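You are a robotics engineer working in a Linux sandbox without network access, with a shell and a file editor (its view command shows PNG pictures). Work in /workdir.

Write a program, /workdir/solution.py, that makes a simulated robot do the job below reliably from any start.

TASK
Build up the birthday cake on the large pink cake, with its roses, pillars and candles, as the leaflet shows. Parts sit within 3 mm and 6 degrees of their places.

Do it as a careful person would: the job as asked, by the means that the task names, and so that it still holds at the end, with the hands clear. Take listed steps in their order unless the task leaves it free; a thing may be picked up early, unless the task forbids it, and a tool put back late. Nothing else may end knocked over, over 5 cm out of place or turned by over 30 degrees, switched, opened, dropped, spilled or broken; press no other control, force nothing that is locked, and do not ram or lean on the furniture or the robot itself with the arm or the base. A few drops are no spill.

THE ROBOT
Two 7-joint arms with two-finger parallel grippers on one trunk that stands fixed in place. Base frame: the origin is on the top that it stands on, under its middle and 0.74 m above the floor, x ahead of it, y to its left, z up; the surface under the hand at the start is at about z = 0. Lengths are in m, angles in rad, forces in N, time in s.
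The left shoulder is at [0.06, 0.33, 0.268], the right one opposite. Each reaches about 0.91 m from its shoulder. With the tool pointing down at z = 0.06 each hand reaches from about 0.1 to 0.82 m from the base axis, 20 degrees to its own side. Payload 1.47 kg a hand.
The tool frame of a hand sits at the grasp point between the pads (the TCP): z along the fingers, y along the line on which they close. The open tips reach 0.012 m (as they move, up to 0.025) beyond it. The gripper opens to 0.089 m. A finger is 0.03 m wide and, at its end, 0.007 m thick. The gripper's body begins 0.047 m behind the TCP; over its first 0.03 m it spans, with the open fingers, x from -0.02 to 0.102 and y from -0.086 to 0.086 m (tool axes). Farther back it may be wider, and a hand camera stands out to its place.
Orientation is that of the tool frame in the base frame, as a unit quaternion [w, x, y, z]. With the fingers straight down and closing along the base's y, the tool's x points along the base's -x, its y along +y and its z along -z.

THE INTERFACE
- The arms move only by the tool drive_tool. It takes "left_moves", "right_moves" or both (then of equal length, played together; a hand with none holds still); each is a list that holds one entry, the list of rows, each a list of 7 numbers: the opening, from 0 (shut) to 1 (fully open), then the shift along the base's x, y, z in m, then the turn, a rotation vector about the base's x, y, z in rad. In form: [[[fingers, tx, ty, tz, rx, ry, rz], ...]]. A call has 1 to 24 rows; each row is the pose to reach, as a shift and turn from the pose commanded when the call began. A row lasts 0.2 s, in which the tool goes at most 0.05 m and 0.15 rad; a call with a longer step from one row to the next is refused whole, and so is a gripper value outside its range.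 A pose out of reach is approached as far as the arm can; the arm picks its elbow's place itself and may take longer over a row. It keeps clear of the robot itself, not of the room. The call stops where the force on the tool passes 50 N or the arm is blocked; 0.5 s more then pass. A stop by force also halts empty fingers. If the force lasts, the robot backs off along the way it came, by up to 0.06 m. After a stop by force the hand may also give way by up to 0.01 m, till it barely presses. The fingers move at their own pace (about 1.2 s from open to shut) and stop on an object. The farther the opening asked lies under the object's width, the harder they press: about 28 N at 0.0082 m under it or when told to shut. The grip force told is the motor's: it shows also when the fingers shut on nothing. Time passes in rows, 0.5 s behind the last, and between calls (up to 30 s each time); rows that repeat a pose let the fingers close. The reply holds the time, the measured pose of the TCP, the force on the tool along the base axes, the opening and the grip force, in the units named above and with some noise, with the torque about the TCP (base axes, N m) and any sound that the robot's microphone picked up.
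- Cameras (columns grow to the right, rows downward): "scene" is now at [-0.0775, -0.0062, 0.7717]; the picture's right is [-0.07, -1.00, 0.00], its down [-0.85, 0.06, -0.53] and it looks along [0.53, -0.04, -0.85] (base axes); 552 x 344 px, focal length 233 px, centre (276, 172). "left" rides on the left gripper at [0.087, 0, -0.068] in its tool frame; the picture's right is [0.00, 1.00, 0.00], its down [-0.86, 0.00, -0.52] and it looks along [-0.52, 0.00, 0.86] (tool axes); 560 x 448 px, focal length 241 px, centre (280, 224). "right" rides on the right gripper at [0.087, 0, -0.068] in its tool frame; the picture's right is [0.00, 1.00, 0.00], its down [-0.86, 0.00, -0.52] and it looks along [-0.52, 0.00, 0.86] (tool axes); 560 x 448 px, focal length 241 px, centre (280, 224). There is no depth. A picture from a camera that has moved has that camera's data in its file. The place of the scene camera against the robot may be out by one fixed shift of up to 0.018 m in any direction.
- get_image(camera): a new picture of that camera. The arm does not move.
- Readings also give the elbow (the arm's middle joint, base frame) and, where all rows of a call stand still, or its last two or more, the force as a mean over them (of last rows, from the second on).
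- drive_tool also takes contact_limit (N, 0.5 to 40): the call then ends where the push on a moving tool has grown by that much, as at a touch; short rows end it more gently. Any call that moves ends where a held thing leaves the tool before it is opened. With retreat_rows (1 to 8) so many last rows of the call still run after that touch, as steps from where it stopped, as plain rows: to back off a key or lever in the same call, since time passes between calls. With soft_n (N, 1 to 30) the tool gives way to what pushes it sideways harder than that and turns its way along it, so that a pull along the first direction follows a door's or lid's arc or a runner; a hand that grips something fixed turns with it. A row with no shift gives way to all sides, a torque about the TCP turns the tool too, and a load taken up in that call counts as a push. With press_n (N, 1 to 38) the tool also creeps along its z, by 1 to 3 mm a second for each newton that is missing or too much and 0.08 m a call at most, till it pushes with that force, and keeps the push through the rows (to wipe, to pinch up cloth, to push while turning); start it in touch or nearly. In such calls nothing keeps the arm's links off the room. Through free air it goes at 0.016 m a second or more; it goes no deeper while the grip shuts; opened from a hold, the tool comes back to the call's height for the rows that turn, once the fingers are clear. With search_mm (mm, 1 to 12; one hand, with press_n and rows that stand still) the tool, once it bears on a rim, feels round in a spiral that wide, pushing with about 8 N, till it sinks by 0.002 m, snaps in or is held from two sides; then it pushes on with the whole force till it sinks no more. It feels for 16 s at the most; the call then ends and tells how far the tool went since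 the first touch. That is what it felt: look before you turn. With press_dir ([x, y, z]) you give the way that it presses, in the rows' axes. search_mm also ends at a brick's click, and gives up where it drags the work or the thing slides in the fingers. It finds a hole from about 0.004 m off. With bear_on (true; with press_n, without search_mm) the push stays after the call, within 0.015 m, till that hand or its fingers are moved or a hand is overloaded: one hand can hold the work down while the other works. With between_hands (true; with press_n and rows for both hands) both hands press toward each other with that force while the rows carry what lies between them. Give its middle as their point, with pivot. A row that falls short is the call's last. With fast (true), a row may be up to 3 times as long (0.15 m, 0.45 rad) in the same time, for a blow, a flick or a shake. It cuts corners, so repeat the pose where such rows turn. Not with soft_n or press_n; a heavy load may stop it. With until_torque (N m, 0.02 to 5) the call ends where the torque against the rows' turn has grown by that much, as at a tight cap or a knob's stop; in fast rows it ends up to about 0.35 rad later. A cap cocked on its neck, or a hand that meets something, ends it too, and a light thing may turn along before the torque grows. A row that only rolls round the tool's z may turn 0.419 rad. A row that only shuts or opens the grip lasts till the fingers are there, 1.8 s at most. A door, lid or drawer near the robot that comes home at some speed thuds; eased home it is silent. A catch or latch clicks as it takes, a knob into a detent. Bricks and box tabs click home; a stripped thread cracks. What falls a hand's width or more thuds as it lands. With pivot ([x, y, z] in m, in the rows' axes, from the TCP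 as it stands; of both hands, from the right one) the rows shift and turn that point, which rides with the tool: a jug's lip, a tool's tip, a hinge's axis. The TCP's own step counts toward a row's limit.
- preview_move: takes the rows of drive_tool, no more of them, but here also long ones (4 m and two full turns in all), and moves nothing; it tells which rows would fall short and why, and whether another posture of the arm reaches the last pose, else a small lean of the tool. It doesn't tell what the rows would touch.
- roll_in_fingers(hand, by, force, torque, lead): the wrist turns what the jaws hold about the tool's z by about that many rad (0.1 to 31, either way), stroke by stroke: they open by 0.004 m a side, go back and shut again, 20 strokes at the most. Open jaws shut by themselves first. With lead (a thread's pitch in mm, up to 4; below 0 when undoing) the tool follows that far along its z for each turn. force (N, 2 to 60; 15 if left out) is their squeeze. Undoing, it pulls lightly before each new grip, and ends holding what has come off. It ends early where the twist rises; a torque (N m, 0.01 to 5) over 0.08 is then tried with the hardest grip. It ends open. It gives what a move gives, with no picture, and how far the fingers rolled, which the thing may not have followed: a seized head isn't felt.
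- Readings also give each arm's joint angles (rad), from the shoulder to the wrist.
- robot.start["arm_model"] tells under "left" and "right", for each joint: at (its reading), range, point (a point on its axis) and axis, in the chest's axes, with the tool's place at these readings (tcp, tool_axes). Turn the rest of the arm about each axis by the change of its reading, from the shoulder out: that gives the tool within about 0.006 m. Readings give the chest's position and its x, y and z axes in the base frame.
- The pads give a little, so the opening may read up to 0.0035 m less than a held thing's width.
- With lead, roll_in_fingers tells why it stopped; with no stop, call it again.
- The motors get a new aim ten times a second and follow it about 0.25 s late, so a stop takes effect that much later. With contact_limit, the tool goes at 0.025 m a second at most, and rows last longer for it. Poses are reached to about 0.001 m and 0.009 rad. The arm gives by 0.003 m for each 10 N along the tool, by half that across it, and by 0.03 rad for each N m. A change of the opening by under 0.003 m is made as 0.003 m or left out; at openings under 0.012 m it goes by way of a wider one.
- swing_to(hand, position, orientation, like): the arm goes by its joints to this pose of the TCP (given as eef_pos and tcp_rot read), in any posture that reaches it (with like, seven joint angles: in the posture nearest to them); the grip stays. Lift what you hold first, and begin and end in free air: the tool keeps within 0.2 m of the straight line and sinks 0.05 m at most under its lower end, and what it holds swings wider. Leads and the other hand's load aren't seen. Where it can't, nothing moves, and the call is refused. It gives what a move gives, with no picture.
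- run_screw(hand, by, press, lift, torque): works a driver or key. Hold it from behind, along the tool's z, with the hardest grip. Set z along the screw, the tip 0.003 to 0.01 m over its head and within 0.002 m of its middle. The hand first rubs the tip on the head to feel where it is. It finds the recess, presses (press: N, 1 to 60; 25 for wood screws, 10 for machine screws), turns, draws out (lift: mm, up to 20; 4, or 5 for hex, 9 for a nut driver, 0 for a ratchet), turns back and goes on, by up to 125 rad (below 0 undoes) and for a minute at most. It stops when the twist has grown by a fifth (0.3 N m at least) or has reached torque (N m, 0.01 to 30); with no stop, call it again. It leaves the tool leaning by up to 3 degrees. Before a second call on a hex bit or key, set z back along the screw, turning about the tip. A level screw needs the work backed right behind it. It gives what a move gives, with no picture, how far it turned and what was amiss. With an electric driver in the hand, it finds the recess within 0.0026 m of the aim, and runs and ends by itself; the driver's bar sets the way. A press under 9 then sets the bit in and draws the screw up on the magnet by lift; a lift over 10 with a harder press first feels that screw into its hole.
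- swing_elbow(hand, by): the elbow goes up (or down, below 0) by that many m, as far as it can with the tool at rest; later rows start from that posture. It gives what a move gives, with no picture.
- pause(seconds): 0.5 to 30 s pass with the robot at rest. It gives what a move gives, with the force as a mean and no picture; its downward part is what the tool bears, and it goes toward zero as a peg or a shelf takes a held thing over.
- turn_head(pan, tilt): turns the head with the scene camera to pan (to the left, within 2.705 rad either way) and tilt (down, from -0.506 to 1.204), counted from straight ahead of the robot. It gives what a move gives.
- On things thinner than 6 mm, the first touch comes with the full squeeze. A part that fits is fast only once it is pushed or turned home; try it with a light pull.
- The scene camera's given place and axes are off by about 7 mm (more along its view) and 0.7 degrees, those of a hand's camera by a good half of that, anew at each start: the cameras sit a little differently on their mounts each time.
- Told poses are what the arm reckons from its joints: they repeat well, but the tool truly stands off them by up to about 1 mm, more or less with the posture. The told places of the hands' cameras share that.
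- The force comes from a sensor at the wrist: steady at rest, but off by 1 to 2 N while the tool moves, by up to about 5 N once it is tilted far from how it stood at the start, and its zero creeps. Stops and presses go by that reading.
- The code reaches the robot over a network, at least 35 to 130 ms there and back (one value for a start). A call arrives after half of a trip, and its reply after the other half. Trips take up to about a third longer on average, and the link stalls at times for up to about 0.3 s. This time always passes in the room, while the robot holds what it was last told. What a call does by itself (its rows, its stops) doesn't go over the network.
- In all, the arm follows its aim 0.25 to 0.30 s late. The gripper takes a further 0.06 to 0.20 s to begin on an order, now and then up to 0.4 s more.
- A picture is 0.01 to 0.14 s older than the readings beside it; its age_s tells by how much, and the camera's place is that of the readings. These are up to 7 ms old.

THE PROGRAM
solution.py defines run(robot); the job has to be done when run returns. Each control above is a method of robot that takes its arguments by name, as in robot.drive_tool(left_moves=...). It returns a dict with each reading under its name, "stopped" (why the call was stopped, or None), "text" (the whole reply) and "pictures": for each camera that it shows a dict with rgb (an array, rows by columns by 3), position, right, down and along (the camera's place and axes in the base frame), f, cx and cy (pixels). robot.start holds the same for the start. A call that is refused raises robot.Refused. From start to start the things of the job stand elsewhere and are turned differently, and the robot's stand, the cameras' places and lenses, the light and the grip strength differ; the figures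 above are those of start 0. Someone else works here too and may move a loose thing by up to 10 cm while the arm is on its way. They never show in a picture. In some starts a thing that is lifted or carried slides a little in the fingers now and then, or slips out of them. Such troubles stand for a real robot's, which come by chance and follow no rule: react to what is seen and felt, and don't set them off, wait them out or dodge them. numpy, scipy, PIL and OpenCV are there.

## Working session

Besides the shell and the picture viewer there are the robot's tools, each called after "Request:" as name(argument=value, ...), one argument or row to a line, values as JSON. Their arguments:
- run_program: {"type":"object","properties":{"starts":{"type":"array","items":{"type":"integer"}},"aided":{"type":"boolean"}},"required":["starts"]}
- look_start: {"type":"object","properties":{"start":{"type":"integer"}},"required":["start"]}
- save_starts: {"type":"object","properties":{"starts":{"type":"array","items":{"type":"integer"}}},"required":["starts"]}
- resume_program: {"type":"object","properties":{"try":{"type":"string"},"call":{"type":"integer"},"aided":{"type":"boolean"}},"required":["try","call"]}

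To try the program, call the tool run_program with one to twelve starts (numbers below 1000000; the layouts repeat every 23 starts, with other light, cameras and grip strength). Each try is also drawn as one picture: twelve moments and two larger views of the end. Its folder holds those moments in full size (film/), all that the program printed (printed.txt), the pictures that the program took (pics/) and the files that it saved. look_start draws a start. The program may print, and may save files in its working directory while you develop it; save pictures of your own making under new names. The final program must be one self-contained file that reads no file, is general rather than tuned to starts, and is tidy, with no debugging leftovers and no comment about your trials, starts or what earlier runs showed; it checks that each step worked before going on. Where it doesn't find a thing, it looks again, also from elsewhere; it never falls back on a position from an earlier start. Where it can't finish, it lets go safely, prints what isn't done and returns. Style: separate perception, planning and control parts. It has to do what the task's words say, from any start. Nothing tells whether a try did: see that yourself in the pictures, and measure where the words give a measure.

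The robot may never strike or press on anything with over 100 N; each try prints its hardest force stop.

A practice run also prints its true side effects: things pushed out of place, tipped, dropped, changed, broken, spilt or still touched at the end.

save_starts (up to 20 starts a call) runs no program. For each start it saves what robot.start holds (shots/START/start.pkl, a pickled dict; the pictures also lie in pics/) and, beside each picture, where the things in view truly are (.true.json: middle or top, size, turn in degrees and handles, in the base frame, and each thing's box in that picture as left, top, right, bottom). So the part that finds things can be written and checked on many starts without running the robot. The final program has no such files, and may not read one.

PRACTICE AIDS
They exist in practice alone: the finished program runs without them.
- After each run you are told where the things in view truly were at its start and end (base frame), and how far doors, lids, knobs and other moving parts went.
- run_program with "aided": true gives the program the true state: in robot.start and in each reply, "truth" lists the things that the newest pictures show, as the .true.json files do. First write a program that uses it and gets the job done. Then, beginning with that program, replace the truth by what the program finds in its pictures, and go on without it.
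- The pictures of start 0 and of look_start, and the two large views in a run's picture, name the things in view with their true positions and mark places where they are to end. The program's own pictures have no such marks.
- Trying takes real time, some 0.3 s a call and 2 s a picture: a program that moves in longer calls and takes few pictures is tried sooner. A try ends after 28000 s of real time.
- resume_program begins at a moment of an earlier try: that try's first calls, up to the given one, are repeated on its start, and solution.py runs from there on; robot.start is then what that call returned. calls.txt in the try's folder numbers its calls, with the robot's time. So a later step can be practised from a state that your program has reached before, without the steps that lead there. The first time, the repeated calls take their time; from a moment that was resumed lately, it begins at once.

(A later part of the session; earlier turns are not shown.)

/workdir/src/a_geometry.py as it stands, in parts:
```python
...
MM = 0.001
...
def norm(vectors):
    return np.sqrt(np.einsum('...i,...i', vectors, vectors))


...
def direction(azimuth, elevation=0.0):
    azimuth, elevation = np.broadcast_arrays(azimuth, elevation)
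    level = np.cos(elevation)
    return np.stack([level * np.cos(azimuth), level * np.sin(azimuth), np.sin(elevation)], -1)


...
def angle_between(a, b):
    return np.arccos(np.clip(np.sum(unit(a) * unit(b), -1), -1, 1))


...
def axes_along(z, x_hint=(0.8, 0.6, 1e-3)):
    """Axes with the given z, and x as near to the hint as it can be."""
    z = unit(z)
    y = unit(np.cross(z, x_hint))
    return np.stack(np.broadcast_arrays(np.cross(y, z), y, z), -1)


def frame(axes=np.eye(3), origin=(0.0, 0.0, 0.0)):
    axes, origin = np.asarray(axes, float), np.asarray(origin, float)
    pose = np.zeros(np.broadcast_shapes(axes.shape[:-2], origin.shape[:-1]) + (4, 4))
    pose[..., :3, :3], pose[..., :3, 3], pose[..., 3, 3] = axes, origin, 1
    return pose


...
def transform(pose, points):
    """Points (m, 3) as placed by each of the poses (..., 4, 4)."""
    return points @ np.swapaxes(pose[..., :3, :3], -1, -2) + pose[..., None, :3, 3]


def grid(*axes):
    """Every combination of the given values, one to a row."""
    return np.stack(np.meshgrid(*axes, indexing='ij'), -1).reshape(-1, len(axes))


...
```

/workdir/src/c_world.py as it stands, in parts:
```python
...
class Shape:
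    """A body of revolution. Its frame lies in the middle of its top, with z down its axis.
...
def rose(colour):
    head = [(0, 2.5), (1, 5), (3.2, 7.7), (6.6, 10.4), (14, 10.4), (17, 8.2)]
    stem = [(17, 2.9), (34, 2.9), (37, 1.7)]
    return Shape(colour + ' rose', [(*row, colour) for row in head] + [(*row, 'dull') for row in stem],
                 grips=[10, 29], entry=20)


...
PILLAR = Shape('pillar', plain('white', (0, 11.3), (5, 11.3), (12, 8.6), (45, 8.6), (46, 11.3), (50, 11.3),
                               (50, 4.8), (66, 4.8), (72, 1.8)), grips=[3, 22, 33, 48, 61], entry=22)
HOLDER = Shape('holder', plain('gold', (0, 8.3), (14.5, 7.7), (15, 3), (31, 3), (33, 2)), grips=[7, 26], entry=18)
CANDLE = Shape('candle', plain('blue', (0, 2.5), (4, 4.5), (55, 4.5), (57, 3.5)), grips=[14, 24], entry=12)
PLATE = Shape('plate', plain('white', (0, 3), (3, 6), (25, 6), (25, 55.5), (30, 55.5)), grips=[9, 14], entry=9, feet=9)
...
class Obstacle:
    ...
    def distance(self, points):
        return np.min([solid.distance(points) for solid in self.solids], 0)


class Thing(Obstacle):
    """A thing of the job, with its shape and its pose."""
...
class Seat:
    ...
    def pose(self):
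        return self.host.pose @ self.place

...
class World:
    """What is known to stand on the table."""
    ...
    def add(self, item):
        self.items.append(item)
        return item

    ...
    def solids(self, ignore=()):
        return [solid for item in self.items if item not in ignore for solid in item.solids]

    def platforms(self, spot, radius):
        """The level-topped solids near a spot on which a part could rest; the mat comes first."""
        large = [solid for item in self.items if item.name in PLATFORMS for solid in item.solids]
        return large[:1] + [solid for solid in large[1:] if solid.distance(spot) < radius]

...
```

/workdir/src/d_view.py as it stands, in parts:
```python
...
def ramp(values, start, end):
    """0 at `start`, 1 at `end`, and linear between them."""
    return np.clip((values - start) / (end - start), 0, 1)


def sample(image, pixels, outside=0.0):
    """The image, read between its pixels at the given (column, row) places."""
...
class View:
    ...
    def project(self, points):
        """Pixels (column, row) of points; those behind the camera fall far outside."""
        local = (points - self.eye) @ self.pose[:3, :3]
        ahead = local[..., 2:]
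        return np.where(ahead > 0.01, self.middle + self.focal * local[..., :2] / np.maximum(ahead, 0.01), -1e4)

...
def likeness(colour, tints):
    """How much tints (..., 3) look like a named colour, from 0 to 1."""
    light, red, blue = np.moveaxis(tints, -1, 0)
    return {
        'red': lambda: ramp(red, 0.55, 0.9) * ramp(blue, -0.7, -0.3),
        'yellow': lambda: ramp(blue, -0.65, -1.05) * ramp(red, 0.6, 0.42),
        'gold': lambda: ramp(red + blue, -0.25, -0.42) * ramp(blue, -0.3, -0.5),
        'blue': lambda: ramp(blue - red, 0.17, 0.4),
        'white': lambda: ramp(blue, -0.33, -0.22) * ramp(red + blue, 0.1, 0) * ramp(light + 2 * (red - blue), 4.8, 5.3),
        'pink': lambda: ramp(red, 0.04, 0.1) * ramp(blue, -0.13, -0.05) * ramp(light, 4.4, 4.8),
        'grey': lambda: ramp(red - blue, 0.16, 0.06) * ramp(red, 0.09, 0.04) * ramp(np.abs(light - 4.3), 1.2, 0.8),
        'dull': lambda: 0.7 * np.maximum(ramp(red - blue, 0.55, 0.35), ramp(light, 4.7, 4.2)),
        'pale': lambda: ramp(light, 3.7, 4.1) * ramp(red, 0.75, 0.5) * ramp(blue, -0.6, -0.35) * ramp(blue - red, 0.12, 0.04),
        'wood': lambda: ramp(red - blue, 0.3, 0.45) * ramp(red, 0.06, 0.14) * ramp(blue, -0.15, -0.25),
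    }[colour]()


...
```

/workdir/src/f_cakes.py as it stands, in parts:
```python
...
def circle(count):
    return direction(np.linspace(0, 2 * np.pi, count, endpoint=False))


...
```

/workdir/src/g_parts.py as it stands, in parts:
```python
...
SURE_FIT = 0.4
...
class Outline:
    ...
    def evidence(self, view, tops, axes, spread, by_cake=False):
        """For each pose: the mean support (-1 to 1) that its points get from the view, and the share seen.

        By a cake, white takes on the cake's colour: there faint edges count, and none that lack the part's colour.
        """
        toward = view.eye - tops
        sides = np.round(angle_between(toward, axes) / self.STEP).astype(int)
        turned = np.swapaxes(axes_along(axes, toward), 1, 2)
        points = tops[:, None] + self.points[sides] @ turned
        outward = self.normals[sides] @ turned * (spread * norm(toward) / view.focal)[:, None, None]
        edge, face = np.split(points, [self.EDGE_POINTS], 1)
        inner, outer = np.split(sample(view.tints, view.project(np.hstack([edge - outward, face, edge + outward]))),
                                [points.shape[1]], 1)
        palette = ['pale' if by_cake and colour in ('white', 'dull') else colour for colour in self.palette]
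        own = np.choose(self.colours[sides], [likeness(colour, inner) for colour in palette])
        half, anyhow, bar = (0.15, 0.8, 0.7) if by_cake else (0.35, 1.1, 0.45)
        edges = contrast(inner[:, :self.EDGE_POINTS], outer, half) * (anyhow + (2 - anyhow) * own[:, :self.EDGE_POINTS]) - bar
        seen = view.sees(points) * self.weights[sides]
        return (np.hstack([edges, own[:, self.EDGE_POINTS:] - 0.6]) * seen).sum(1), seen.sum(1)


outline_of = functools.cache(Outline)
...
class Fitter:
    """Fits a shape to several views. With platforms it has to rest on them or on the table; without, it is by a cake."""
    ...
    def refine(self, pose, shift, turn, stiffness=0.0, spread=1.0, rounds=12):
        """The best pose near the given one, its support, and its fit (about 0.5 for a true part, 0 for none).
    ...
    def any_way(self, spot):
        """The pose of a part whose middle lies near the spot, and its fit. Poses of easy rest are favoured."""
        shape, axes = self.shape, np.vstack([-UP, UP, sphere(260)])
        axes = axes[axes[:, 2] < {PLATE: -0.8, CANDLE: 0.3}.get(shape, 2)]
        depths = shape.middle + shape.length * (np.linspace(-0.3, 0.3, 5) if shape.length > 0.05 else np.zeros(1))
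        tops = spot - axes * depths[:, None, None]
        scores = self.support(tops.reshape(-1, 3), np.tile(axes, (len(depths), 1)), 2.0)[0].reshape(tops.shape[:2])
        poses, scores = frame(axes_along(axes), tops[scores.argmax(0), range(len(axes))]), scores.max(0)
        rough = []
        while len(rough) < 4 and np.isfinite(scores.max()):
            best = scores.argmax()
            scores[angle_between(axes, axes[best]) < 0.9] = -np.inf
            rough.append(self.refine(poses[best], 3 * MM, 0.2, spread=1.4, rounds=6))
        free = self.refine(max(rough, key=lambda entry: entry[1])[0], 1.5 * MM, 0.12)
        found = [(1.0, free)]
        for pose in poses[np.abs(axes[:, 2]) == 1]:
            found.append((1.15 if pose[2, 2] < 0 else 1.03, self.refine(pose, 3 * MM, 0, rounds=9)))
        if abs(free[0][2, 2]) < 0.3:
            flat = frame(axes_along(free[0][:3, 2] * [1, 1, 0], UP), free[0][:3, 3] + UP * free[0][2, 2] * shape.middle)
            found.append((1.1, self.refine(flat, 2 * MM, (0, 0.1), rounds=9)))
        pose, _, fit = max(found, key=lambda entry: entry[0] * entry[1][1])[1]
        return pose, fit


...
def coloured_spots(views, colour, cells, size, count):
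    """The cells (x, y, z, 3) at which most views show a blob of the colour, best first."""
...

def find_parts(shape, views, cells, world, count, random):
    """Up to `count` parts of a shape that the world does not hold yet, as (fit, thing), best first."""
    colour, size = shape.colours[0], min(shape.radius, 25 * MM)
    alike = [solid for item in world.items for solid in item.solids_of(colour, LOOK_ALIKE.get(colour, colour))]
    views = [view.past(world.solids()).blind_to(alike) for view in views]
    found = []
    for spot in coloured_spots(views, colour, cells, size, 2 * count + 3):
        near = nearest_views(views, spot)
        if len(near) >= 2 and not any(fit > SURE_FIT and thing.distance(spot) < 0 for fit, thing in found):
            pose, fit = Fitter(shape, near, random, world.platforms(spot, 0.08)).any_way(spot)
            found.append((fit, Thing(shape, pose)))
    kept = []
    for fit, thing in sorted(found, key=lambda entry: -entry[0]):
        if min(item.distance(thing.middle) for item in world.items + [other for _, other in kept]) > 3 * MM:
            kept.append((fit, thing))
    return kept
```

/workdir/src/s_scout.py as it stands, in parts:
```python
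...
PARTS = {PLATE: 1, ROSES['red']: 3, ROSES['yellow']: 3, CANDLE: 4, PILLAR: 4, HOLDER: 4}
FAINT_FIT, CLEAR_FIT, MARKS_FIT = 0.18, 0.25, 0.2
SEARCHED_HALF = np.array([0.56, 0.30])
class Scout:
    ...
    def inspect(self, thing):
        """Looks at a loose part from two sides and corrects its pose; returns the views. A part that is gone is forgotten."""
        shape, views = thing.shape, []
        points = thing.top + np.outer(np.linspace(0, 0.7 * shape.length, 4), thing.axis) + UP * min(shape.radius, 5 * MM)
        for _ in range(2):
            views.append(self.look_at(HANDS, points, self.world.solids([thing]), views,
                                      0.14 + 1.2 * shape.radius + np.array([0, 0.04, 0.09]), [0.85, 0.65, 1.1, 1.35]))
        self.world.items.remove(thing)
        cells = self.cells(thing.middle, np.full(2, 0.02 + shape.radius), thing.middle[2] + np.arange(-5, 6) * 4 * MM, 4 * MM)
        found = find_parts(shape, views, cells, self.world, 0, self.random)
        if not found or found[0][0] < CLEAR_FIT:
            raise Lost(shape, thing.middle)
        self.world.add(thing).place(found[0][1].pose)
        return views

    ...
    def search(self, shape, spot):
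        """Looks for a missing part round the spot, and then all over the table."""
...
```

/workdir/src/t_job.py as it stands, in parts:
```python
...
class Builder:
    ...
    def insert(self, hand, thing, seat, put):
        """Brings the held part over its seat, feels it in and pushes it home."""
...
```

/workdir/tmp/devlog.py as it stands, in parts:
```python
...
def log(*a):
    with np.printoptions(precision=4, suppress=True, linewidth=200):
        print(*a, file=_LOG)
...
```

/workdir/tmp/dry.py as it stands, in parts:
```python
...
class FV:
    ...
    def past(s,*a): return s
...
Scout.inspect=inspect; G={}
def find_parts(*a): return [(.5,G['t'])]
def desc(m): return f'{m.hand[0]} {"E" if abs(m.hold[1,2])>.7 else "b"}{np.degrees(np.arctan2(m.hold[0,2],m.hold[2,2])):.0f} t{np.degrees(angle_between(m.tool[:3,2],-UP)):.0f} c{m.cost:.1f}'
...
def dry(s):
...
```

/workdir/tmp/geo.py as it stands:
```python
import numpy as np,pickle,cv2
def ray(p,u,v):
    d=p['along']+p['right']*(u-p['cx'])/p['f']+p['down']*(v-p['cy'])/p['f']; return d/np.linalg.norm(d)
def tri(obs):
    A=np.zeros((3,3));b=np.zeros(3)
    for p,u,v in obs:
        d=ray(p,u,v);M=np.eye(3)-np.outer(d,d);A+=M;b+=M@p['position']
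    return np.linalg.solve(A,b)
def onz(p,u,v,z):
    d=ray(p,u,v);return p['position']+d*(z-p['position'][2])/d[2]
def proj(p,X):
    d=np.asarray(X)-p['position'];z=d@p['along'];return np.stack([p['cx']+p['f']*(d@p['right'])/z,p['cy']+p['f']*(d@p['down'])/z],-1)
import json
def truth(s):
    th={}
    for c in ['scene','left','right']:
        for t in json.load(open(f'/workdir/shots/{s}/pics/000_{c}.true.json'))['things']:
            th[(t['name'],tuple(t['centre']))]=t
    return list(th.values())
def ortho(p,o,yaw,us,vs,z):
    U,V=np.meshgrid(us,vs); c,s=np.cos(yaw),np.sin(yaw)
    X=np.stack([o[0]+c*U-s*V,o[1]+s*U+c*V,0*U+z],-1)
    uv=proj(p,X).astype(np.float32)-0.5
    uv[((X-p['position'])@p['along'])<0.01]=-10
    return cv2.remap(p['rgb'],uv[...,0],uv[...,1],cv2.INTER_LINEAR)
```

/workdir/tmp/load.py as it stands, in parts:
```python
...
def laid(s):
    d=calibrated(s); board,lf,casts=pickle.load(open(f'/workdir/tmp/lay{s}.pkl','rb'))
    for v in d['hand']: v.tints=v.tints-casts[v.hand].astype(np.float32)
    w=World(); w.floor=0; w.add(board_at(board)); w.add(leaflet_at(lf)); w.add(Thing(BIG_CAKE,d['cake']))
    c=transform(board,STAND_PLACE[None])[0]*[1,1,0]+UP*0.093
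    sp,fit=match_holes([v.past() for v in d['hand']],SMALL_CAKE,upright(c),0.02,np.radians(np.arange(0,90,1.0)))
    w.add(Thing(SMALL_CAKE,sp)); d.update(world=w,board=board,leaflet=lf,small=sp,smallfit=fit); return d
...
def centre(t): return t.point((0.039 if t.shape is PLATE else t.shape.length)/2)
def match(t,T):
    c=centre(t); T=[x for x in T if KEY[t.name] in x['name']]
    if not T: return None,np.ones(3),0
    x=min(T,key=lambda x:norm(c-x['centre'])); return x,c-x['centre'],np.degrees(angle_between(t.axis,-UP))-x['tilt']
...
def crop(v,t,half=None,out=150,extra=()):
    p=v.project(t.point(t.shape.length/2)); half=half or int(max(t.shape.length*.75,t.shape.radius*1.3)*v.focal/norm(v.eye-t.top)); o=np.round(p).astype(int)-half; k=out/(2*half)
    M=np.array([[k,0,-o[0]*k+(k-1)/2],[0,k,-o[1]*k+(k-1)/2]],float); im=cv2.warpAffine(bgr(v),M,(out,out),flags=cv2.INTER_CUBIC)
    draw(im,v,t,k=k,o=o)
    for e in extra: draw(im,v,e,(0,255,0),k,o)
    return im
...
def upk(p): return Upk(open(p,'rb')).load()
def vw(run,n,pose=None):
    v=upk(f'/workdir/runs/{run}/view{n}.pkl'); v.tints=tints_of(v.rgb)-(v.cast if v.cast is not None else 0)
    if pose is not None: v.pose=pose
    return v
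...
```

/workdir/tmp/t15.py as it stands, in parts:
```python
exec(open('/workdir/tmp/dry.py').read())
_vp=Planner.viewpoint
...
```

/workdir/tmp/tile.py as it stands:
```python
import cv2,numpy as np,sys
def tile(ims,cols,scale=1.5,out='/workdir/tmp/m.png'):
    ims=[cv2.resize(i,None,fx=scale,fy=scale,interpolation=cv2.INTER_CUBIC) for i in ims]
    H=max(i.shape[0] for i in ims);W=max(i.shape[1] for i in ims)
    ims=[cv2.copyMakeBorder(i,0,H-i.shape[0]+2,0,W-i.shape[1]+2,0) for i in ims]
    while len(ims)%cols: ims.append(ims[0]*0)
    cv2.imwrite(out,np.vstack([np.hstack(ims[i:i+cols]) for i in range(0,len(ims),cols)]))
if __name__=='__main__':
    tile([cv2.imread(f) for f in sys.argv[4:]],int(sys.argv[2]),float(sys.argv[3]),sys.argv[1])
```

```bash
cd /workdir && cat > tmp/sum.py <<'E'
import sys,re,glob
for f in sorted(glob.glob(f'/workdir/runs/{sys.argv[1]}_start*/log.txt'),key=lambda p:int(p.split('start')[1].split('/')[0])):
    if len(sys.argv)>2 and f.split('start')[1].split('/')[0] not in sys.argv[2:]: continue
    out=[];n=0;last=None;rep=0
    for l in open(f):
        m=re.match(r'   #(\d+)',l); w=None
        if m:
            n=m.group(1)
            if 'STOPPED' in l and 'contact_limit' not in l: w='HARDSTOP'
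            elif 'STOPPED' in l: w='touch'+re.search(r'limit=([\d]+)',l).group(1)
        elif 'REFUSED' in l: w='refused'
        elif l.startswith('!! TROUBLE'): w='['+l[11:].strip()[:46]+']'
        elif l.startswith('* plan') and '> None' in l: w='lay'
        elif l.startswith('* SEATED'):
            k=l.split()[2]; w=k[0] if k not in('plate',) else 'PLATE'
        elif l.startswith('* TAMP'): w='tamp'
        elif l.startswith('* MOVED'): w='MOVED('+l.split()[2]+')'
        elif l.startswith('* held'):
            m=re.search(r'err \[(.*?)\] tilt (\d+)/(\d+) fit ([-\d.]+)',l)
            if m:
                e=max(abs(float(x)) for x in m.group(1).split())
                if e>1.6 or int(m.group(2))>5 or int(m.group(3))>5 or float(m.group(4))<.2: w=f'held({e},{m.group(2)}/{m.group(3)},{m.group(4)})'
        elif l.startswith('Traceback'): w='END'
        elif l.startswith('* NOTE'): w=l[7:].strip()
        if w:
            if len(w)==1 or w=='PLATE': out.append(w)
            elif w in [o.split('@')[0] for o in out[-3:]] and w[0]=='[': out[-1]+='+'
            else: out.append(f'{w}@{n}')
    print(f.split('/')[-2][9:]+':',' '.join(out))
E
python3 tmp/sum.py 014
```

```text
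0: r r r y MOVED(separator)@197 y y [Lost a pillar is missing]@268 p+ p+++++++++ p [Lost a pillar is missing]@547++++++++ END@684
1: [Lost a red rose is missing]@60 lay@75 refused@86 touch3@92 touch3@123 r r touch3@202 touch3@211 r y y touch3@326 y lay@348 held(1.3,7/8,0.51)@391 p refused@426 refused@428 refused@428 p [Lost a pillar is missing]@453++++++++ END@589
3: r r r touch3@182 y y y refused@285 p p refused@361 p p MOVED(separator)@444 MOVED(separator)@456 PLATE END@457
4: lay@55 refused@66 touch3@72 held(0.9,22/23,0.43)@132 touch3@138 MOVED(separator)@145 lay@148 held(3.8,12/0,0.43)@267 y touch3@338 touch3@347 touch3@356 touch3@365 held(1.2,23/22,0.55)@398 touch3@404 held(4.0,7/2,0.56)@432 r r y r lay@585 [Setback the fingers missed a yellow rose]@595 lay@601 touch3@648 held(2.1,0/2,0.46)@651 touch3@654 held(2.6,0/2,0.47)@657 touch3@660 [Lost a large cake is missing]@663++ held(2.7,0/2,0.47)@672 touch3@675 held(1.8,1/2,0.47)@678 touch3@681 touch3@696 held(2.0,1/3,0.44)@702 touch3@705 y refused@771 refused@771 p lay@799 p [Lost a pillar is missing]@856 p++ p MOVED(separator)@997 MOVED(separator)@1011 PLATE END@1012
5: held(1.0,22/22,0.62)@74 r r r y y [Setback the fingers missed a yellow rose]@278 [Setback no way to take a yellow rose]@284+++++++ END@284
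6: r y r y y r [Lost a pillar is missing]@314 p MOVED(cake)@367 p [Lost a pillar is missing]@408 p refused@473 p HARDSTOP@512 [Lost a plate is missing]@513 MOVED(separator)@516 MOVED(separator)@543 held(2.6,1/1,0.31)@546 MOVED(separator)@549 held(1.9,1/1,0.37)@552 MOVED(separator)@561 PLATE END@562
7: r r r y y y [Lost a pillar is missing]@267 p p refused@370 p [Lost a pillar is missing]@396++++++++ END@535
19: lay@63 [Lost a red rose is missing]@67 MOVED(cake)@79 held(0.9,13/15,0.49)@100 y refused@137 r r y r y refused@318 p p refused@392 p MOVED(cake)@414 touch3@441 [Lost a large cake is missing]@457 [Lost a pillar is missing]@463++++ MOVED(cake)@578+++ END@763
```

```bash
cd /workdir && for s in 0 1 7 6 19; do echo == $s; grep -v '^   #' runs/014_start$s/log.txt | grep -B3 -m2 'Lost a .* is missing' | grep -v '^--' | cut -c1-120; done; grep -B12 'Lost a pillar' runs/014_start0/log.txt | grep get_image | head -2;  grep -B12 'Lost a pillar' runs/014_start1/log.txt | grep get_image | head -2; grep -B12 'Lost a pillar' runs/014_start7/log.txt | grep get_image | head -4
```

```text
== 0
== STATE 262 pillar 4 t=393.6 rt=991
* inspect pillar at [ 0.489 -0.197  0.022] err [-0.1 -1.   0.8] tilt 90/91
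* found pillar [0.24]
!! TROUBLE Lost a pillar is missing
== STATE 313 pillar 3 t=462.9 rt=1156
* inspect pillar at [ 0.681 -0.341  0.022] err [ 0.3 -1.6  0.8] tilt 90/91
* found pillar [0.24]
!! TROUBLE Lost a pillar is missing
== 1
== STATE 54 red rose 6 t=78.9 rt=250
* inspect red rose at [ 0.712 -0.298  0.029] err [ 0.8  1.4 -0.3] tilt 180/180
* found red rose []
!! TROUBLE Lost a red rose is missing
== STATE 447 pillar 2 t=646.3 rt=1500
* inspect pillar at [ 0.639 -0.427  0.036] err [1.8 0.9 0.5] tilt 0/0
* found pillar [0.13]
!! TROUBLE Lost a pillar is missing
== 7
== STATE 260 pillar 4 t=399.8 rt=1001
* inspect pillar at [ 0.634 -0.451  0.012] err [-0.5 -0.9  0.8] tilt 90/91
* found pillar [0.24]
!! TROUBLE Lost a pillar is missing
== STATE 390 pillar 1 t=582.3 rt=1418
* inspect pillar at [ 0.541 -0.328  0.036] err [-0.2  0.4  0.5] tilt 0/0
* found pillar [0.12]
!! TROUBLE Lost a pillar is missing
== 6
* found pillar [0.33]
*   -> at [ 0.536 -0.338  0.011] err [0.8 0.4 0.4] tilt 90/91 [307, 310]
* plan pillar r b-50 t40 w38 c1.7 > r b-50 t50 w32 c1.9
!! TROUBLE Lost a pillar is missing
* found pillar [0.37]
*   -> at [ 0.324 -0.075  0.012] err [ 0.5 -0.1  0.7] tilt 90/90 [401, 404]
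* plan pillar r b-50 t40 w32 c1.7 > r b-50 t50 w32 c2.1
!! TROUBLE Lost a pillar is missing
== 19
* found red rose [0.56]
*   -> at [ 0.297 -0.17   0.018] err [10.6  1.5  7.1] tilt 161/90 [60, 63]
* plan red rose r b-120 t49 w21 c1.4 > None
!! TROUBLE Lost a red rose is missing
* pressed, short 0.0
* offset left 456 [1.9 0.5 1.2] 0.19 d=0.08 el=20
* offset right 457 [0.9 0.5 1.3] 0.16 d=0.18 el=39
!! TROUBLE Lost a large cake is missing
   #265 get_image rt=997 cpu=0.0 t=None camera=right {'taken': ''}
   #268 get_image rt=1004 cpu=0.0 t=None camera=right {'taken': ''}
   #450 get_image rt=1506 cpu=0.0 t=None camera=right {'taken': ''}
   #453 get_image rt=1512 cpu=0.0 t=None camera=right {'taken': ''}
   #263 get_image rt=1010 cpu=0.0 t=None camera=right {'taken': ''}
   #267 get_image rt=1021 cpu=0.0 t=None camera=right {'taken': ''}
   #393 get_image rt=1427 cpu=0.0 t=None camera=right {'taken': ''}
   #396 get_image rt=1434 cpu=0.0 t=None camera=right {'taken': ''}
```

```bash
cd /workdir && cat > tmp/t26.py <<'E'
# usage: run:state:view,view[:shape]  -> crops round the believed thing nearest to the picture's target
exec(open('/workdir/tmp/load.py').read())
ims=[]
for a in sys.argv[1:]:
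    run,st,ns,name=a.split(':'); d=upk(f'/workdir/runs/{run}/state{st}.pkl'); V=[vw(run,int(n)) for n in ns.split(',')]
    T=[t for t in d['items'] if isinstance(t,Thing) and t.name.startswith(name)]
    t=min(T,key=lambda t:sum(angle_between(t.middle-v.eye,v.pose[:3,2]-.25*v.pose[:3,1])+3*norm(t.middle-v.eye) for v in V))
    for v in V: ims.append(crop(v,t,int(max(t.shape.length*.9,t.shape.radius*1.3)*v.focal/norm(v.eye-t.top)),200))
while len(ims)%6: ims.append(ims[0]*0)
cv2.imwrite('/workdir/tmp/m.png',np.vstack([np.hstack(ims[i:i+6]) for i in range(0,len(ims),6)]))
E
grep -B30 -m1 'Lost a red' runs/014_start1/log.txt | grep get_image | tail -2 | cut -c1-20; grep -B3 -m2 'Lost a pillar' runs/014_start6/log.txt | grep get_image | cut -c1-20;  grep -E 'STATE' runs/014_start6/log.txt | sed -n 7,10p;  grep -E 'STATE' runs/014_start19/log.txt | head -1
OMP_NUM_THREADS=1 python3 tmp/t26.py 014_start0:262:265,268:pil 014_start1:447:450,453:pil 014_start7:390:393,396:pil 014_start7:260:263,267:pil 014_start1:54:57,60:red 014_start19:$(grep -m1 STATE runs/014_start19/log.txt | cut -d' ' -f3):60,63:red
```

```text
   #57 get_image rt=
   #60 get_image rt=
   #314 get_image rt
   #408 get_image rt
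== STATE 268 red rose 1 t=419.3 rt=1016
== STATE 304 pillar 4 t=468.9 rt=1129
== STATE 323 pillar 4 t=494.4 rt=1183
== STATE 359 pillar 3 t=544.0 rt=1302
== STATE 57 red rose 6 t=74.4 rt=266
```

View /workdir/tmp/m.png

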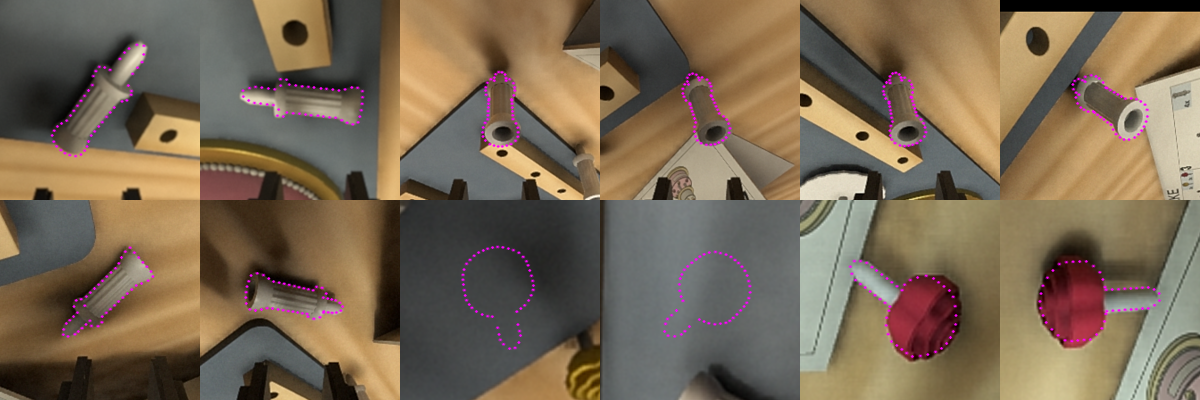

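```bash
cd /workdir && cat > tmp/insp.py <<'E'
exec(open('/workdir/tmp/load.py').read())
import re
def inspections(pat='01[3-9]'):
    for f in sorted(glob.glob(f'/workdir/runs/{pat}_start*/log.txt')):
        run=f.split('/')[-2]; st=None; cur=None; seen=[]
        for l in open(f):
            if l.startswith('== STATE'): st=int(l.split()[2]); cur=None
            m=re.match(r'\* inspect (.*?) at \[(.*?)\]',l)
            if m: cur=[m.group(1),np.array(m.group(2).split(),float),[]]
            m=re.match(r'   #(\d+) get_image',l)
            if m and cur:
                cur[2].append(int(m.group(1)))
                if len(cur[2])==2:
                    if sum(norm(c-cur[1])<.004 for c in seen)<2:
                        seen.append(cur[1]); items=upk(f'/workdir/runs/{run}/state{st}.pkl')['items']
                        T=[t for t in items if isinstance(t,Thing) and t.name==cur[0]]
                        if T:
                            t=min(T,key=lambda t:norm(centre(t)-cur[1]))
                            if norm(centre(t)-cur[1])<.003:
                                w=World(); w.floor=0; w.items[:]=[i for i in items if i is not t]; V=[vw(run,n) for n in cur[2]]
                                yield f'{run[1:3]}.{run[9:]}:{cur[2][0]}',t,w,V,V[0].truth+V[1].truth
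                    cur=None
E
cat > tmp/t27.py <<'E'
exec(open('/workdir/tmp/insp.py').read())
I=[];O=[]
for name,t,w,V,T in inspections():
    x,e,dt=match(t,T)
    if t.shape is PILLAR and norm(e)<.003 and abs(dt)<6:
        for v in V:
            ol=outline_of(PILLAR); tw=v.eye-t.top; i=int(round(angle_between(tw,t.axis)/ol.STEP)); A=axes_along(t.axis,tw).T
            P=t.top+ol.points[i]@A; I.append(np.median(sample(v.tints,v.project(P[48:])),0)); O.append(sample(v.tints,v.project(P[:48]+ol.normals[i]@A*.005)))
I=np.array(I); O=np.vstack(O); print(len(I))
im=np.full((400,900,3),255,np.uint8)
for X,c,r in ((O,(0,0,255),1),(I,(255,0,0),3)):
    for l,a,b in X:
        cv2.circle(im,(int(200+a*500),int(100-b*300)),r,c,-1); cv2.circle(im,(int(500+(l-3)*150),int(100+(a-b)*200)),r,c,-1)
for k in np.arange(-.2,1.3,.2): cv2.putText(im,f'{-k:.1f}',(0,int(100+k*300)),0,.4,(0,0,0)); cv2.putText(im,f'{k:.1f}',(470,int(100+k*200)),0,.4,(0,0,0)); cv2.putText(im,f'{k:.1f}',(int(200+k*500),12),0,.4,(0,0,0)) if k<.6 else 0
for k in np.arange(3,6,.5): cv2.putText(im,f'{k:.1f}',(int(500+(k-3)*150),12),0,.4,(0,0,0))
cv2.imwrite('/workdir/tmp/m.png',im)
E
OMP_NUM_THREADS=1 python3 tmp/t27.py
```

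```text
82
```

View /workdir/tmp/m.png

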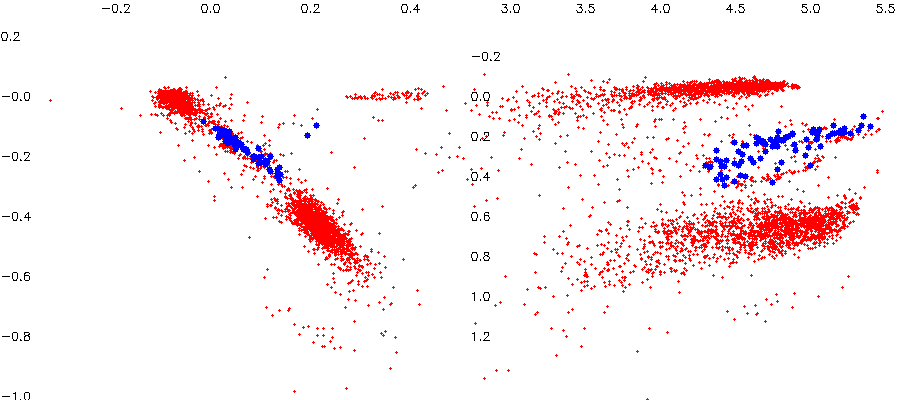

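```bash
cd /workdir && cat > tmp/t28.py <<'E'
# variants of the evidence, on close inspections
exec(open('/workdir/tmp/insp.py').read())
exec(open('/workdir/tmp/var.py').read())
C=[c for c in inspections() if c[1].shape is not PLATE]; rng=np.random.default_rng(0)
import random; random.seed(0); C=[c for c in C if c[1].shape is PILLAR or abs(c[1].axis[2])<.9 or random.random()<.3]
def cells(c,half,h,step): 
    s=[np.arange(-half,half,step)]*2; return (c*[1,1,0]+grid(*s,h)).reshape(len(s[0]),len(s[0]),len(h),3)
for var in sys.argv[1:]:
    use(var); F={}; bad=[]; N=[]; E=[]
    for name,t,w,V,T in C:
        x,e,dt=match(t,T); sh=t.shape
        if norm(e)>.02: continue
        r=find_parts(sh,V,cells(t.middle,.02+sh.radius,t.middle[2]+np.arange(-5,6)*4*MM,4*MM),w,0,rng)
        if not r: bad.append(f'{name}:none'); continue
        x,e,dt=match(r[0][1],T); F.setdefault(sh.name,[]).append(r[0][0]); E.append(norm(e)*1000)
        if norm(e)>.002 or abs(dt)>8: bad.append(f'{name}{sh.name[0]}:{norm(e)*1000:.0f}/{dt:.0f}/{r[0][0]:.2f}')
        if sh is PILLAR:
            c=t.middle+direction(rng.uniform(0,7))*.075; w.add(t)
            r=find_parts(sh,V,cells(c,.02+sh.radius,t.middle[2]+np.arange(-5,6)*4*MM,4*MM),w,0,rng); w.items.remove(t); N.append(r[0][0] if r else 0)
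    print(var,len(E),{k:np.round(np.percentile(f,[0,10,50]),2).tolist() for k,f in F.items()},'err',np.round(np.percentile(E,[50,90]),2),'false',np.round(np.sort(N)[-4:],2),*bad,flush=True)
E
cat > tmp/var.py <<'E'
_lk=likeness
def use(var):
    global likeness
    def lk(c,t):
        light,red,blue=np.moveaxis(t,-1,0); w=red-blue
        if (c=='white' and 'w' in var) or (c=='dull' and 'd' in var):
            return ramp(light+6*w,4.6,5.2)*ramp(w+.15*light,1.28,1.15)*ramp(light,3.6,4.1)*ramp(red+blue,.25,.12)
        return _lk(c,t)
    likeness=lk
E
cat > tmp/t29.py <<'E'
# variants of the evidence, on the surveys
exec(open('/workdir/tmp/load.py').read())
exec(open('/workdir/tmp/var.py').read())
use(sys.argv[1]); rng=np.random.default_rng(0)
for s in map(int,sys.argv[2:]):
    d=laid(s); w=d['world']; w.items.insert(0,w.items.pop(1)); sides=[np.arange(-e,e,5*MM) for e in SEARCHED_HALF]; h=np.arange(1,14)*5*MM
    cells=transform(frame(d['mat'][:3,:3],d['board'][:3,3]*[1,1,0]),grid(*sides,h)).reshape(*map(len,sides),len(h),3); out=[]
    for sh,n in PARTS.items():
        r=find_parts(sh,d['hand'],cells,w,n,rng)
        for f,t in r[:n]:
            w.add(t); x,e,dt=match(t,d['truth'])
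            if norm(e)>.004 or abs(dt)>15: out.append(f'BAD {sh.name[:3]} {norm(e)*1000:.0f}/{dt:.0f}/{f:.2f}')
        if sh in(PILLAR,PLATE): out.append(f'{sh.name[:3]} {r[n-1][0]:.2f}>{r[n][0] if len(r)>n else 0:.2f}')
    print(s,*out,flush=True)
E
export OMP_NUM_THREADS=1; (python3 tmp/t28.py - w wd > tmp/o1.txt 2>&1 & python3 tmp/t29.py wd 0 1 2 3 4 6 7 9 11 13 18 19 > tmp/o2.txt 2>&1; wait); cat tmp/o1.txt tmp/o2.txt
```

```text
- 85 {'yellow rose': [0.47, 0.5, 0.59], 'red rose': [0.54, 0.54, 0.6], 'pillar': [0.07, 0.12, 0.31]} err [0.71 1.47] false [0 0 0 0] 13.19:94y:3/-16/0.61 14.0:316p:22/-1/0.10 14.19:79y:2/-16/0.63 14.19:460p:35/146/0.09 14.4:377r:3/-19/0.62 14.5:52r:3/-22/0.54
w 85 {'yellow rose': [0.47, 0.5, 0.59], 'red rose': [0.54, 0.54, 0.6], 'pillar': [0.17, 0.25, 0.44]} err [0.73 1.2 ] false [0.   0.   0.   0.05] 13.19:94y:3/-16/0.61 13.4:77y:3/-18/0.53 14.19:79y:2/-16/0.63 14.4:377r:3/-20/0.63 14.5:52r:3/-22/0.54
wd 85 {'yellow rose': [0.51, 0.54, 0.58], 'red rose': [0.53, 0.56, 0.62], 'pillar': [0.17, 0.25, 0.44]} err [0.72 1.12] false [0.   0.   0.   0.07] 13.19:94y:3/-16/0.57 14.19:79y:2/-16/0.59 14.5:52r:3/-23/0.53
0 pla 0.65>0.07 BAD can 49/0/0.33 BAD pil 637/-1/0.13 BAD pil 553/-1/0.13 BAD pil 274/-1/0.12 pil 0.12>0.10 BAD hol 41/0/0.43
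1 pla 0.67>0.06 BAD can 49/0/0.36 BAD pil 659/0/0.12 BAD pil 392/0/0.11 BAD pil 75/0/0.11 pil 0.11>0.11 BAD hol 126/0/0.46 BAD hol 3/18/0.43
2 pla 0.66>0.04 BAD red 14/47/0.61 BAD can 51/0/0.31 BAD can 101/0/0.31 BAD pil 526/-1/0.08 BAD pil 390/-1/0.07 BAD pil 425/-1/0.07 BAD pil 494/-1/0.06 pil 0.06>0.06 BAD hol 244/0/0.52 BAD hol 212/0/0.44
3 pla 0.68>0.05 BAD can 149/0/0.27 BAD can 98/0/0.25 BAD can 48/0/0.21 BAD pil 641/3/0.08 pil 0.08>-0.05 BAD hol 322/0/0.55 BAD hol 217/0/0.46 BAD hol 5/24/0.43
4 pla 0.66>0.05 BAD can 50/0/0.41 BAD can 150/0/0.40 BAD can 100/0/0.39 BAD pil 118/90/0.10 BAD pil 523/0/0.08 BAD pil 116/90/0.07 BAD pil 419/90/0.04 pil 0.04>0.03 BAD hol 146/47/0.66 BAD hol 270/0/0.65
6 pla 0.68>0.07 BAD can 149/0/0.38 BAD can 99/0/0.33 BAD can 49/0/0.29 BAD pil 148/-5/0.15 BAD pil 240/-5/0.10 BAD pil 620/-1/0.09 BAD pil 575/-1/0.09 pil 0.09>0.07 BAD hol 407/0/0.53 BAD hol 340/0/0.53
7 pla 0.66>0.01 BAD can 49/0/0.33 BAD pil 651/-1/0.04 BAD pil 306/12/0.04 BAD pil 228/-10/0.00 pil 0.00>-0.07 BAD hol 71/0/0.56
9 pla 0.71>0.01 BAD can 50/0/0.38 BAD pil 133/0/0.03 BAD pil 174/90/-0.08 BAD pil 531/39/-0.09 pil -0.09>-0.09 BAD hol 64/0/0.47
11 pla 0.62>0.01 BAD can 51/0/0.37 BAD pil 410/-1/0.09 BAD pil 218/0/0.08 BAD pil 213/0/0.07 pil 0.07>0.07
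13 pla 0.66>0.04 BAD yel 9/27/0.60 BAD can 50/0/0.42 BAD pil 570/4/0.06 BAD pil 64/4/0.06 BAD pil 156/-15/-0.00 BAD pil 192/80/-0.01 pil -0.01>-0.02 BAD hol 4/23/0.36
18 pla 0.64>0.07 BAD yel 2/20/0.58 BAD can 102/0/0.30 BAD can 51/0/0.25 BAD pil 623/13/0.10 BAD pil 140/-13/0.09 BAD pil 43/13/0.09 BAD pil 363/68/0.03 pil 0.03>0.02 BAD hol 212/-180/0.46 BAD hol 246/0/0.39
19 pla 0.69>0.08 BAD yel 13/74/0.55 BAD can 100/0/0.41 BAD can 50/0/0.40 BAD pil 601/-1/0.14 BAD pil 248/-1/0.09 BAD pil 458/-1/0.08 BAD pil 320/-1/0.06 pil 0.06>0.01 BAD hol 75/0/0.54 BAD hol 184/0/0.49
```

```bash
cd /workdir && python3 - <<'E'
import json,glob,collections
C=collections.defaultdict(collections.Counter)
for s in range(20):
    T={}
    for f in glob.glob(f'/workdir/shots/{s}/**/*.true.json',recursive=True):
        d=json.load(open(f))
        for t in (d if isinstance(d,list) else d['things']): T[(t['name'],tuple(t['centre']))]=t
    for t in T.values(): C[t['name'].split()[-1]][(t.get('tilt'),round(t['centre'][2]*1000))]+=1
for k in ('rose','pillar','holder','candle','plate'): print(k,sorted(C[k].items()))
E
cat > tmp/t30.py <<'E'
exec(open('/workdir/tmp/insp.py').read())
ims=[]
for name,t,w,V,T in inspections():
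    if name in sys.argv:
        r=Fitter(t.shape,[v.past(w.solids()) for v in V],np.random.default_rng(0),w.platforms(t.middle,.08)).any_way(t.middle); u=Thing(t.shape,r[0]); print(name,match(t,T)[1:],match(u,T)[1:],match(t,T)[0])
        for v in V: ims.append(crop(v,t,int(t.shape.length*.8*v.focal/norm(v.eye-t.top)),200,[u]))
cv2.imwrite('/workdir/tmp/m.png',np.hstack(ims))
E
OMP_NUM_THREADS=1 python3 tmp/t30.py 13.19:94 14.4:377 14.5:52 | cut -c1-330
```

```text
rose [((0, 19), 19), ((0, 29), 82), ((0, 31), 1), ((16, 28), 1), ((38, 16), 3), ((43, 25), 2), ((44, 24), 2), ((45, 24), 1), ((70, 10), 1), ((90, 11), 2), ((90, 21), 2), ((101, 14), 1), ((180, 29), 3)]
pillar [((0, 36), 10), ((0, 46), 1), ((67, 27), 1), ((77, 14), 1), ((78, 14), 3), ((86, 19), 1), ((86, 22), 1), ((87, 19), 1), ((90, 11), 6), ((90, 21), 5), ((90, 22), 9), ((91, 11), 9), ((91, 21), 24), ((92, 21), 1), ((95, 13), 1), ((95, 20), 1), ((97, 20), 1), ((103, 19), 4)]
holder [((0, 17), 5), ((0, 27), 29), ((90, 8), 1), ((90, 18), 1), ((180, 17), 2)]
candle [((0, 39), 22)]
plate [((0, 30), 19), ((10, 25), 1)]
13.19:94 (array([0.0014, 0.0071, 0.0074]), np.float64(74.0)) (array([-0.0025, -0.0002,  0.0002]), np.float64(-16.0)) {'name': 'yellow sugar rose', 'centre': [0.513, -0.207, 0.028], 'size': [0.023, 0.022, 0.037], 'yaw': -137.0, 'tilt': 16, 'foot_top_z': [0.006, 0.05]}
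14.4:377 (array([-0.0043,  0.0083,  0.0049]), np.float64(-51.64862369768076)) (array([-0.0016, -0.0008, -0.0022]), np.float64(-19.00837391356447)) {'name': 'red sugar rose', 'centre': [0.308, 0.341, 0.011], 'size': [0.023, 0.022, 0.037], 'yaw': -173.0, 'tilt': 90, 'foot_top_z': [-0.003, 0.025]}
14.5:52 (array([ 0.0001,  0.0011, -0.0001]), np.float64(0.0)) (array([-0.0005,  0.0007,  0.0008]), np.float64(0.0)) {'name': 'red sugar rose', 'centre': [0.676, -0.14, 0.021], 'size': [0.023, 0.022, 0.037], 'yaw': 82.0, 'tilt': 90, 'foot_top_z': [0.005, 0.037]}
```

View /workdir/tmp/m.png

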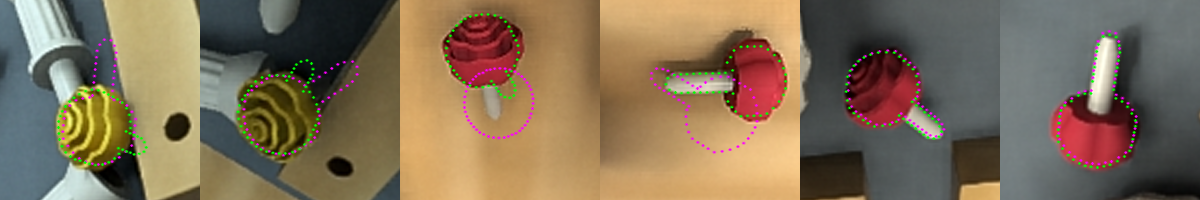

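```bash
cd /workdir && python3 - <<'E'
def sub(p,a,b):
    s=open(p).read(); assert s.count(a)==1,(p,a,s.count(a)); open(p,'w').write(s.replace(a,b))
sub('src/d_view.py',"""        'dull': lambda: 0.7 * np.maximum(ramp(red - blue, 0.55, 0.35), ramp(light, 4.7, 4.2)),
""","""        'ivory': lambda: (ramp(light + 6 * (red - blue), 4.6, 5.2) * ramp(red - blue + 0.15 * light, 1.28, 1.15)
                          * ramp(light, 3.6, 4.1) * ramp(red + blue, 0.25, 0.12)),
""")
sub('src/g_parts.py',"palette = ['pale' if by_cake and colour in ('white', 'dull') else colour for colour in self.palette]","palette = [('pale' if by_cake else 'ivory') if colour == 'white' else colour for colour in self.palette]")
sub('src/c_world.py',"[(*row, 'dull') for row in stem]","[(*row, 'white') for row in stem]")
E
cat > tmp/t31.py <<'E'
exec(open('/workdir/tmp/insp.py').read())
rng=np.random.default_rng(0); C=[]
for name,t,w,V,T in inspections():
    x,e,dt=match(t,T)
    if 'rose' in t.name and norm(e)<.003 and abs(dt)<3: C.append((t,[v.past(w.solids()) for v in V],w.platforms(t.middle,.08),x))
C=[c for c in C if c[3]['tilt']>30]+[c for c in C if c[3]['tilt']<30][:25]; print(len(C))
def ev(head,stem=[(17, 2.9), (34, 2.9), (37, 1.7)]):
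    S={c:Shape(c+' rose',[(*r,c) for r in head]+[(*r,'white') for r in stem]) for c in ('red','yellow')}; f=[];E=[]
    for t,V,pl,x in C:
        p,_,fit=Fitter(S[t.name.split()[0]],V,np.random.default_rng(0),pl).refine(t.pose,1*MM,0,rounds=6); f.append(fit); E.append(p[:3,3]+p[:3,2]*.0185-x['centre'])
    print(head,stem if stem[0]!=(17,2.9) else '',round(np.mean(f),3),np.round(np.mean(E,0)*1000,2),np.round(np.std(E,0)*1000,2),flush=True)
ev([(0, 2.5), (1, 5), (3.2, 7.7), (6.6, 10.4), (14, 10.4), (17, 8.2)])
ev([(0, 2.5), (1, 5), (3.2, 7.7), (6.6, 11), (14, 11), (17, 8.2)])
ev([(0, 2.5), (1, 5), (3.2, 7.7), (7.5, 11), (14, 11), (17, 9.5)])
ev([(0, 2.5), (1, 5), (3.2, 7.7), (8.5, 11.3), (14, 11), (17, 9.5)])
ev([(0, 2.5), (1, 5), (3.2, 7.7), (7.5, 11), (17, 10.4)])
ev([(0, 3.5), (3.2, 7.7), (7.5, 11), (12, 11), (17, 9.5)])
ev([(0, 3.5), (3.2, 7), (8, 10.6), (14, 10.6), (17, 9.5)])
ev([(0, 2.5), (1, 5), (3.2, 7.7), (7.5, 11), (14, 11), (17, 9.5)],[(17, 3.2), (34, 3.2), (37, 1.7)])
E
OMP_NUM_THREADS=1 python3 tmp/t31.py
```

```text
47
[(0, 2.5), (1, 5), (3.2, 7.7), (6.6, 10.4), (14, 10.4), (17, 8.2)]  0.584 [ 0.   -0.11 -0.08] [0.38 0.49 0.3 ]
[(0, 2.5), (1, 5), (3.2, 7.7), (6.6, 11), (14, 11), (17, 8.2)]  0.601 [ 0.03 -0.09 -0.  ] [0.34 0.4  0.34]
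[(0, 2.5), (1, 5), (3.2, 7.7), (7.5, 11), (14, 11), (17, 9.5)]  0.591 [ 0.05 -0.09  0.11] [0.44 0.46 0.36]
[(0, 2.5), (1, 5), (3.2, 7.7), (8.5, 11.3), (14, 11), (17, 9.5)]  0.582 [ 0.05 -0.08  0.14] [0.45 0.48 0.41]
[(0, 2.5), (1, 5), (3.2, 7.7), (7.5, 11), (17, 10.4)]  0.547 [ 0.01 -0.07  0.11] [0.42 0.53 0.48]
[(0, 3.5), (3.2, 7.7), (7.5, 11), (12, 11), (17, 9.5)]  0.587 [ 0.01 -0.07  0.09] [0.4  0.46 0.37]
[(0, 3.5), (3.2, 7), (8, 10.6), (14, 10.6), (17, 9.5)]  0.564 [-0.02 -0.07  0.16] [0.49 0.52 0.47]
[(0, 2.5), (1, 5), (3.2, 7.7), (7.5, 11), (14, 11), (17, 9.5)] [(17, 3.2), (34, 3.2), (37, 1.7)] 0.584 [ 0.05 -0.06  0.13] [0.43 0.45 0.38]
```

```bash
cd /workdir && cat > tmp/ed.py <<'E'
def sub(p,a,b):
    p=p if '/' in p else __import__('glob').glob(f'/workdir/src/{p}_*.py')[0]
    s=open(p).read(); assert s.count(a)==1,(p,a,s.count(a)); open(p,'w').write(s.replace(a,b))
def cut(p,a,b,new):
    p=p if '/' in p else __import__('glob').glob(f'/workdir/src/{p}_*.py')[0]
    s=open(p).read(); assert s.count(a)==1,(p,a,s.count(a)); i=s.index(a); j=s.index(b,i+1) if b else len(s); open(p,'w').write(s[:i]+new+s[j:])
E
python3 - <<'E'
exec(open('/workdir/tmp/ed.py').read())
sub('c',"(6.6, 10.4), (14, 10.4)","(6.6, 11), (14, 11)")
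sub('g',"if abs(free[0][2, 2]) < 0.3:","if abs(free[0][2, 2]) < 0.6:")
sub('g','''def find_parts(shape, views, cells, world, count, random):
    """Up to `count` parts of a shape that the world does not hold yet, as (fit, thing), best first."""''','''def find_parts(shape, views, cells, world, count, random, hunches=()):
    """Parts of a shape that the world does not hold yet, as (fit, thing), best first.

    About `count` are expected; `hunches` are spots to try besides those that the colour points to.
    """''')
sub('g',"for spot in coloured_spots(views, colour, cells, size, 2 * count + 3):","for spot in [*coloured_spots(views, colour, cells, size, 2 * count + 3), *hunches]:")
sub('g',"if len(near) >= 2 and not any(fit > SURE_FIT and thing.distance(spot) < 0 for fit, thing in found):","if len(near) >= 2 and not (count and any(fit > SURE_FIT and thing.distance(spot) < 0 for fit, thing in found)):")
sub('s',"find_parts(shape, views, cells, self.world, 0, self.random)\n        if not found or found[0][0] < CLEAR_FIT:","find_parts(shape, views, cells, self.world, 0, self.random, [thing.middle])\n        if not found or found[0][0] < FAINT_FIT:")
sub('/workdir/tmp/t28.py',"4*MM),w,0,rng)\n        if not r","4*MM),w,0,rng,[t.middle])\n        if not r")
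sub('/workdir/tmp/t28.py',"w,0,rng); w.items","w,0,rng,[c]); w.items")
sub('/workdir/tmp/t29.py',"if norm(e)>.004 or abs(dt)>15:","if (norm(e)>.004 or abs(dt)>15) and sh not in (CANDLE,HOLDER):")
sub('/workdir/tmp/dry.py',"def find_parts(*a)","def find_parts(*a)")
E
export OMP_NUM_THREADS=1; (python3 tmp/t28.py - > tmp/o1.txt 2>&1 & python3 tmp/t29.py - 0 1 2 3 4 6 7 9 11 13 18 19 > tmp/o2.txt 2>&1; wait); cat tmp/o1.txt tmp/o2.txt
```

```text
- 85 {'yellow rose': [0.52, 0.54, 0.6], 'red rose': [0.58, 0.59, 0.66], 'pillar': [0.16, 0.25, 0.44]} err [0.7  1.06] false [0.   0.   0.04 0.07] 13.19:94y:3/-16/0.57 14.19:79y:2/-16/0.59
0 pla 0.65>0.14 pil 0.48>0.34
1 pla 0.67>0.06 pil 0.46>0.24
2 pla 0.66>0.05 BAD red 14/47/0.59 pil 0.53>0.32
3 pla 0.69>0.07 pil 0.47>0.19
4 pla 0.66>0.15 pil 0.53>0.17
6 pla 0.68>0.04 pil 0.53>0.21
7 pla 0.66>0.12 pil 0.46>0.22
9 pla 0.71>0.21 BAD pil 8/13/0.58 BAD pil 4/-11/0.58 pil 0.55>0.25
11 pla 0.62>0.10 pil 0.51>0.19
13 pla 0.66>0.22 pil 0.59>0.27
18 pla 0.64>0.15 BAD yel 2/20/0.56 pil 0.53>0.29
19 pla 0.69>0.07 BAD yel 2/-16/0.61 pil 0.57>0.20
```

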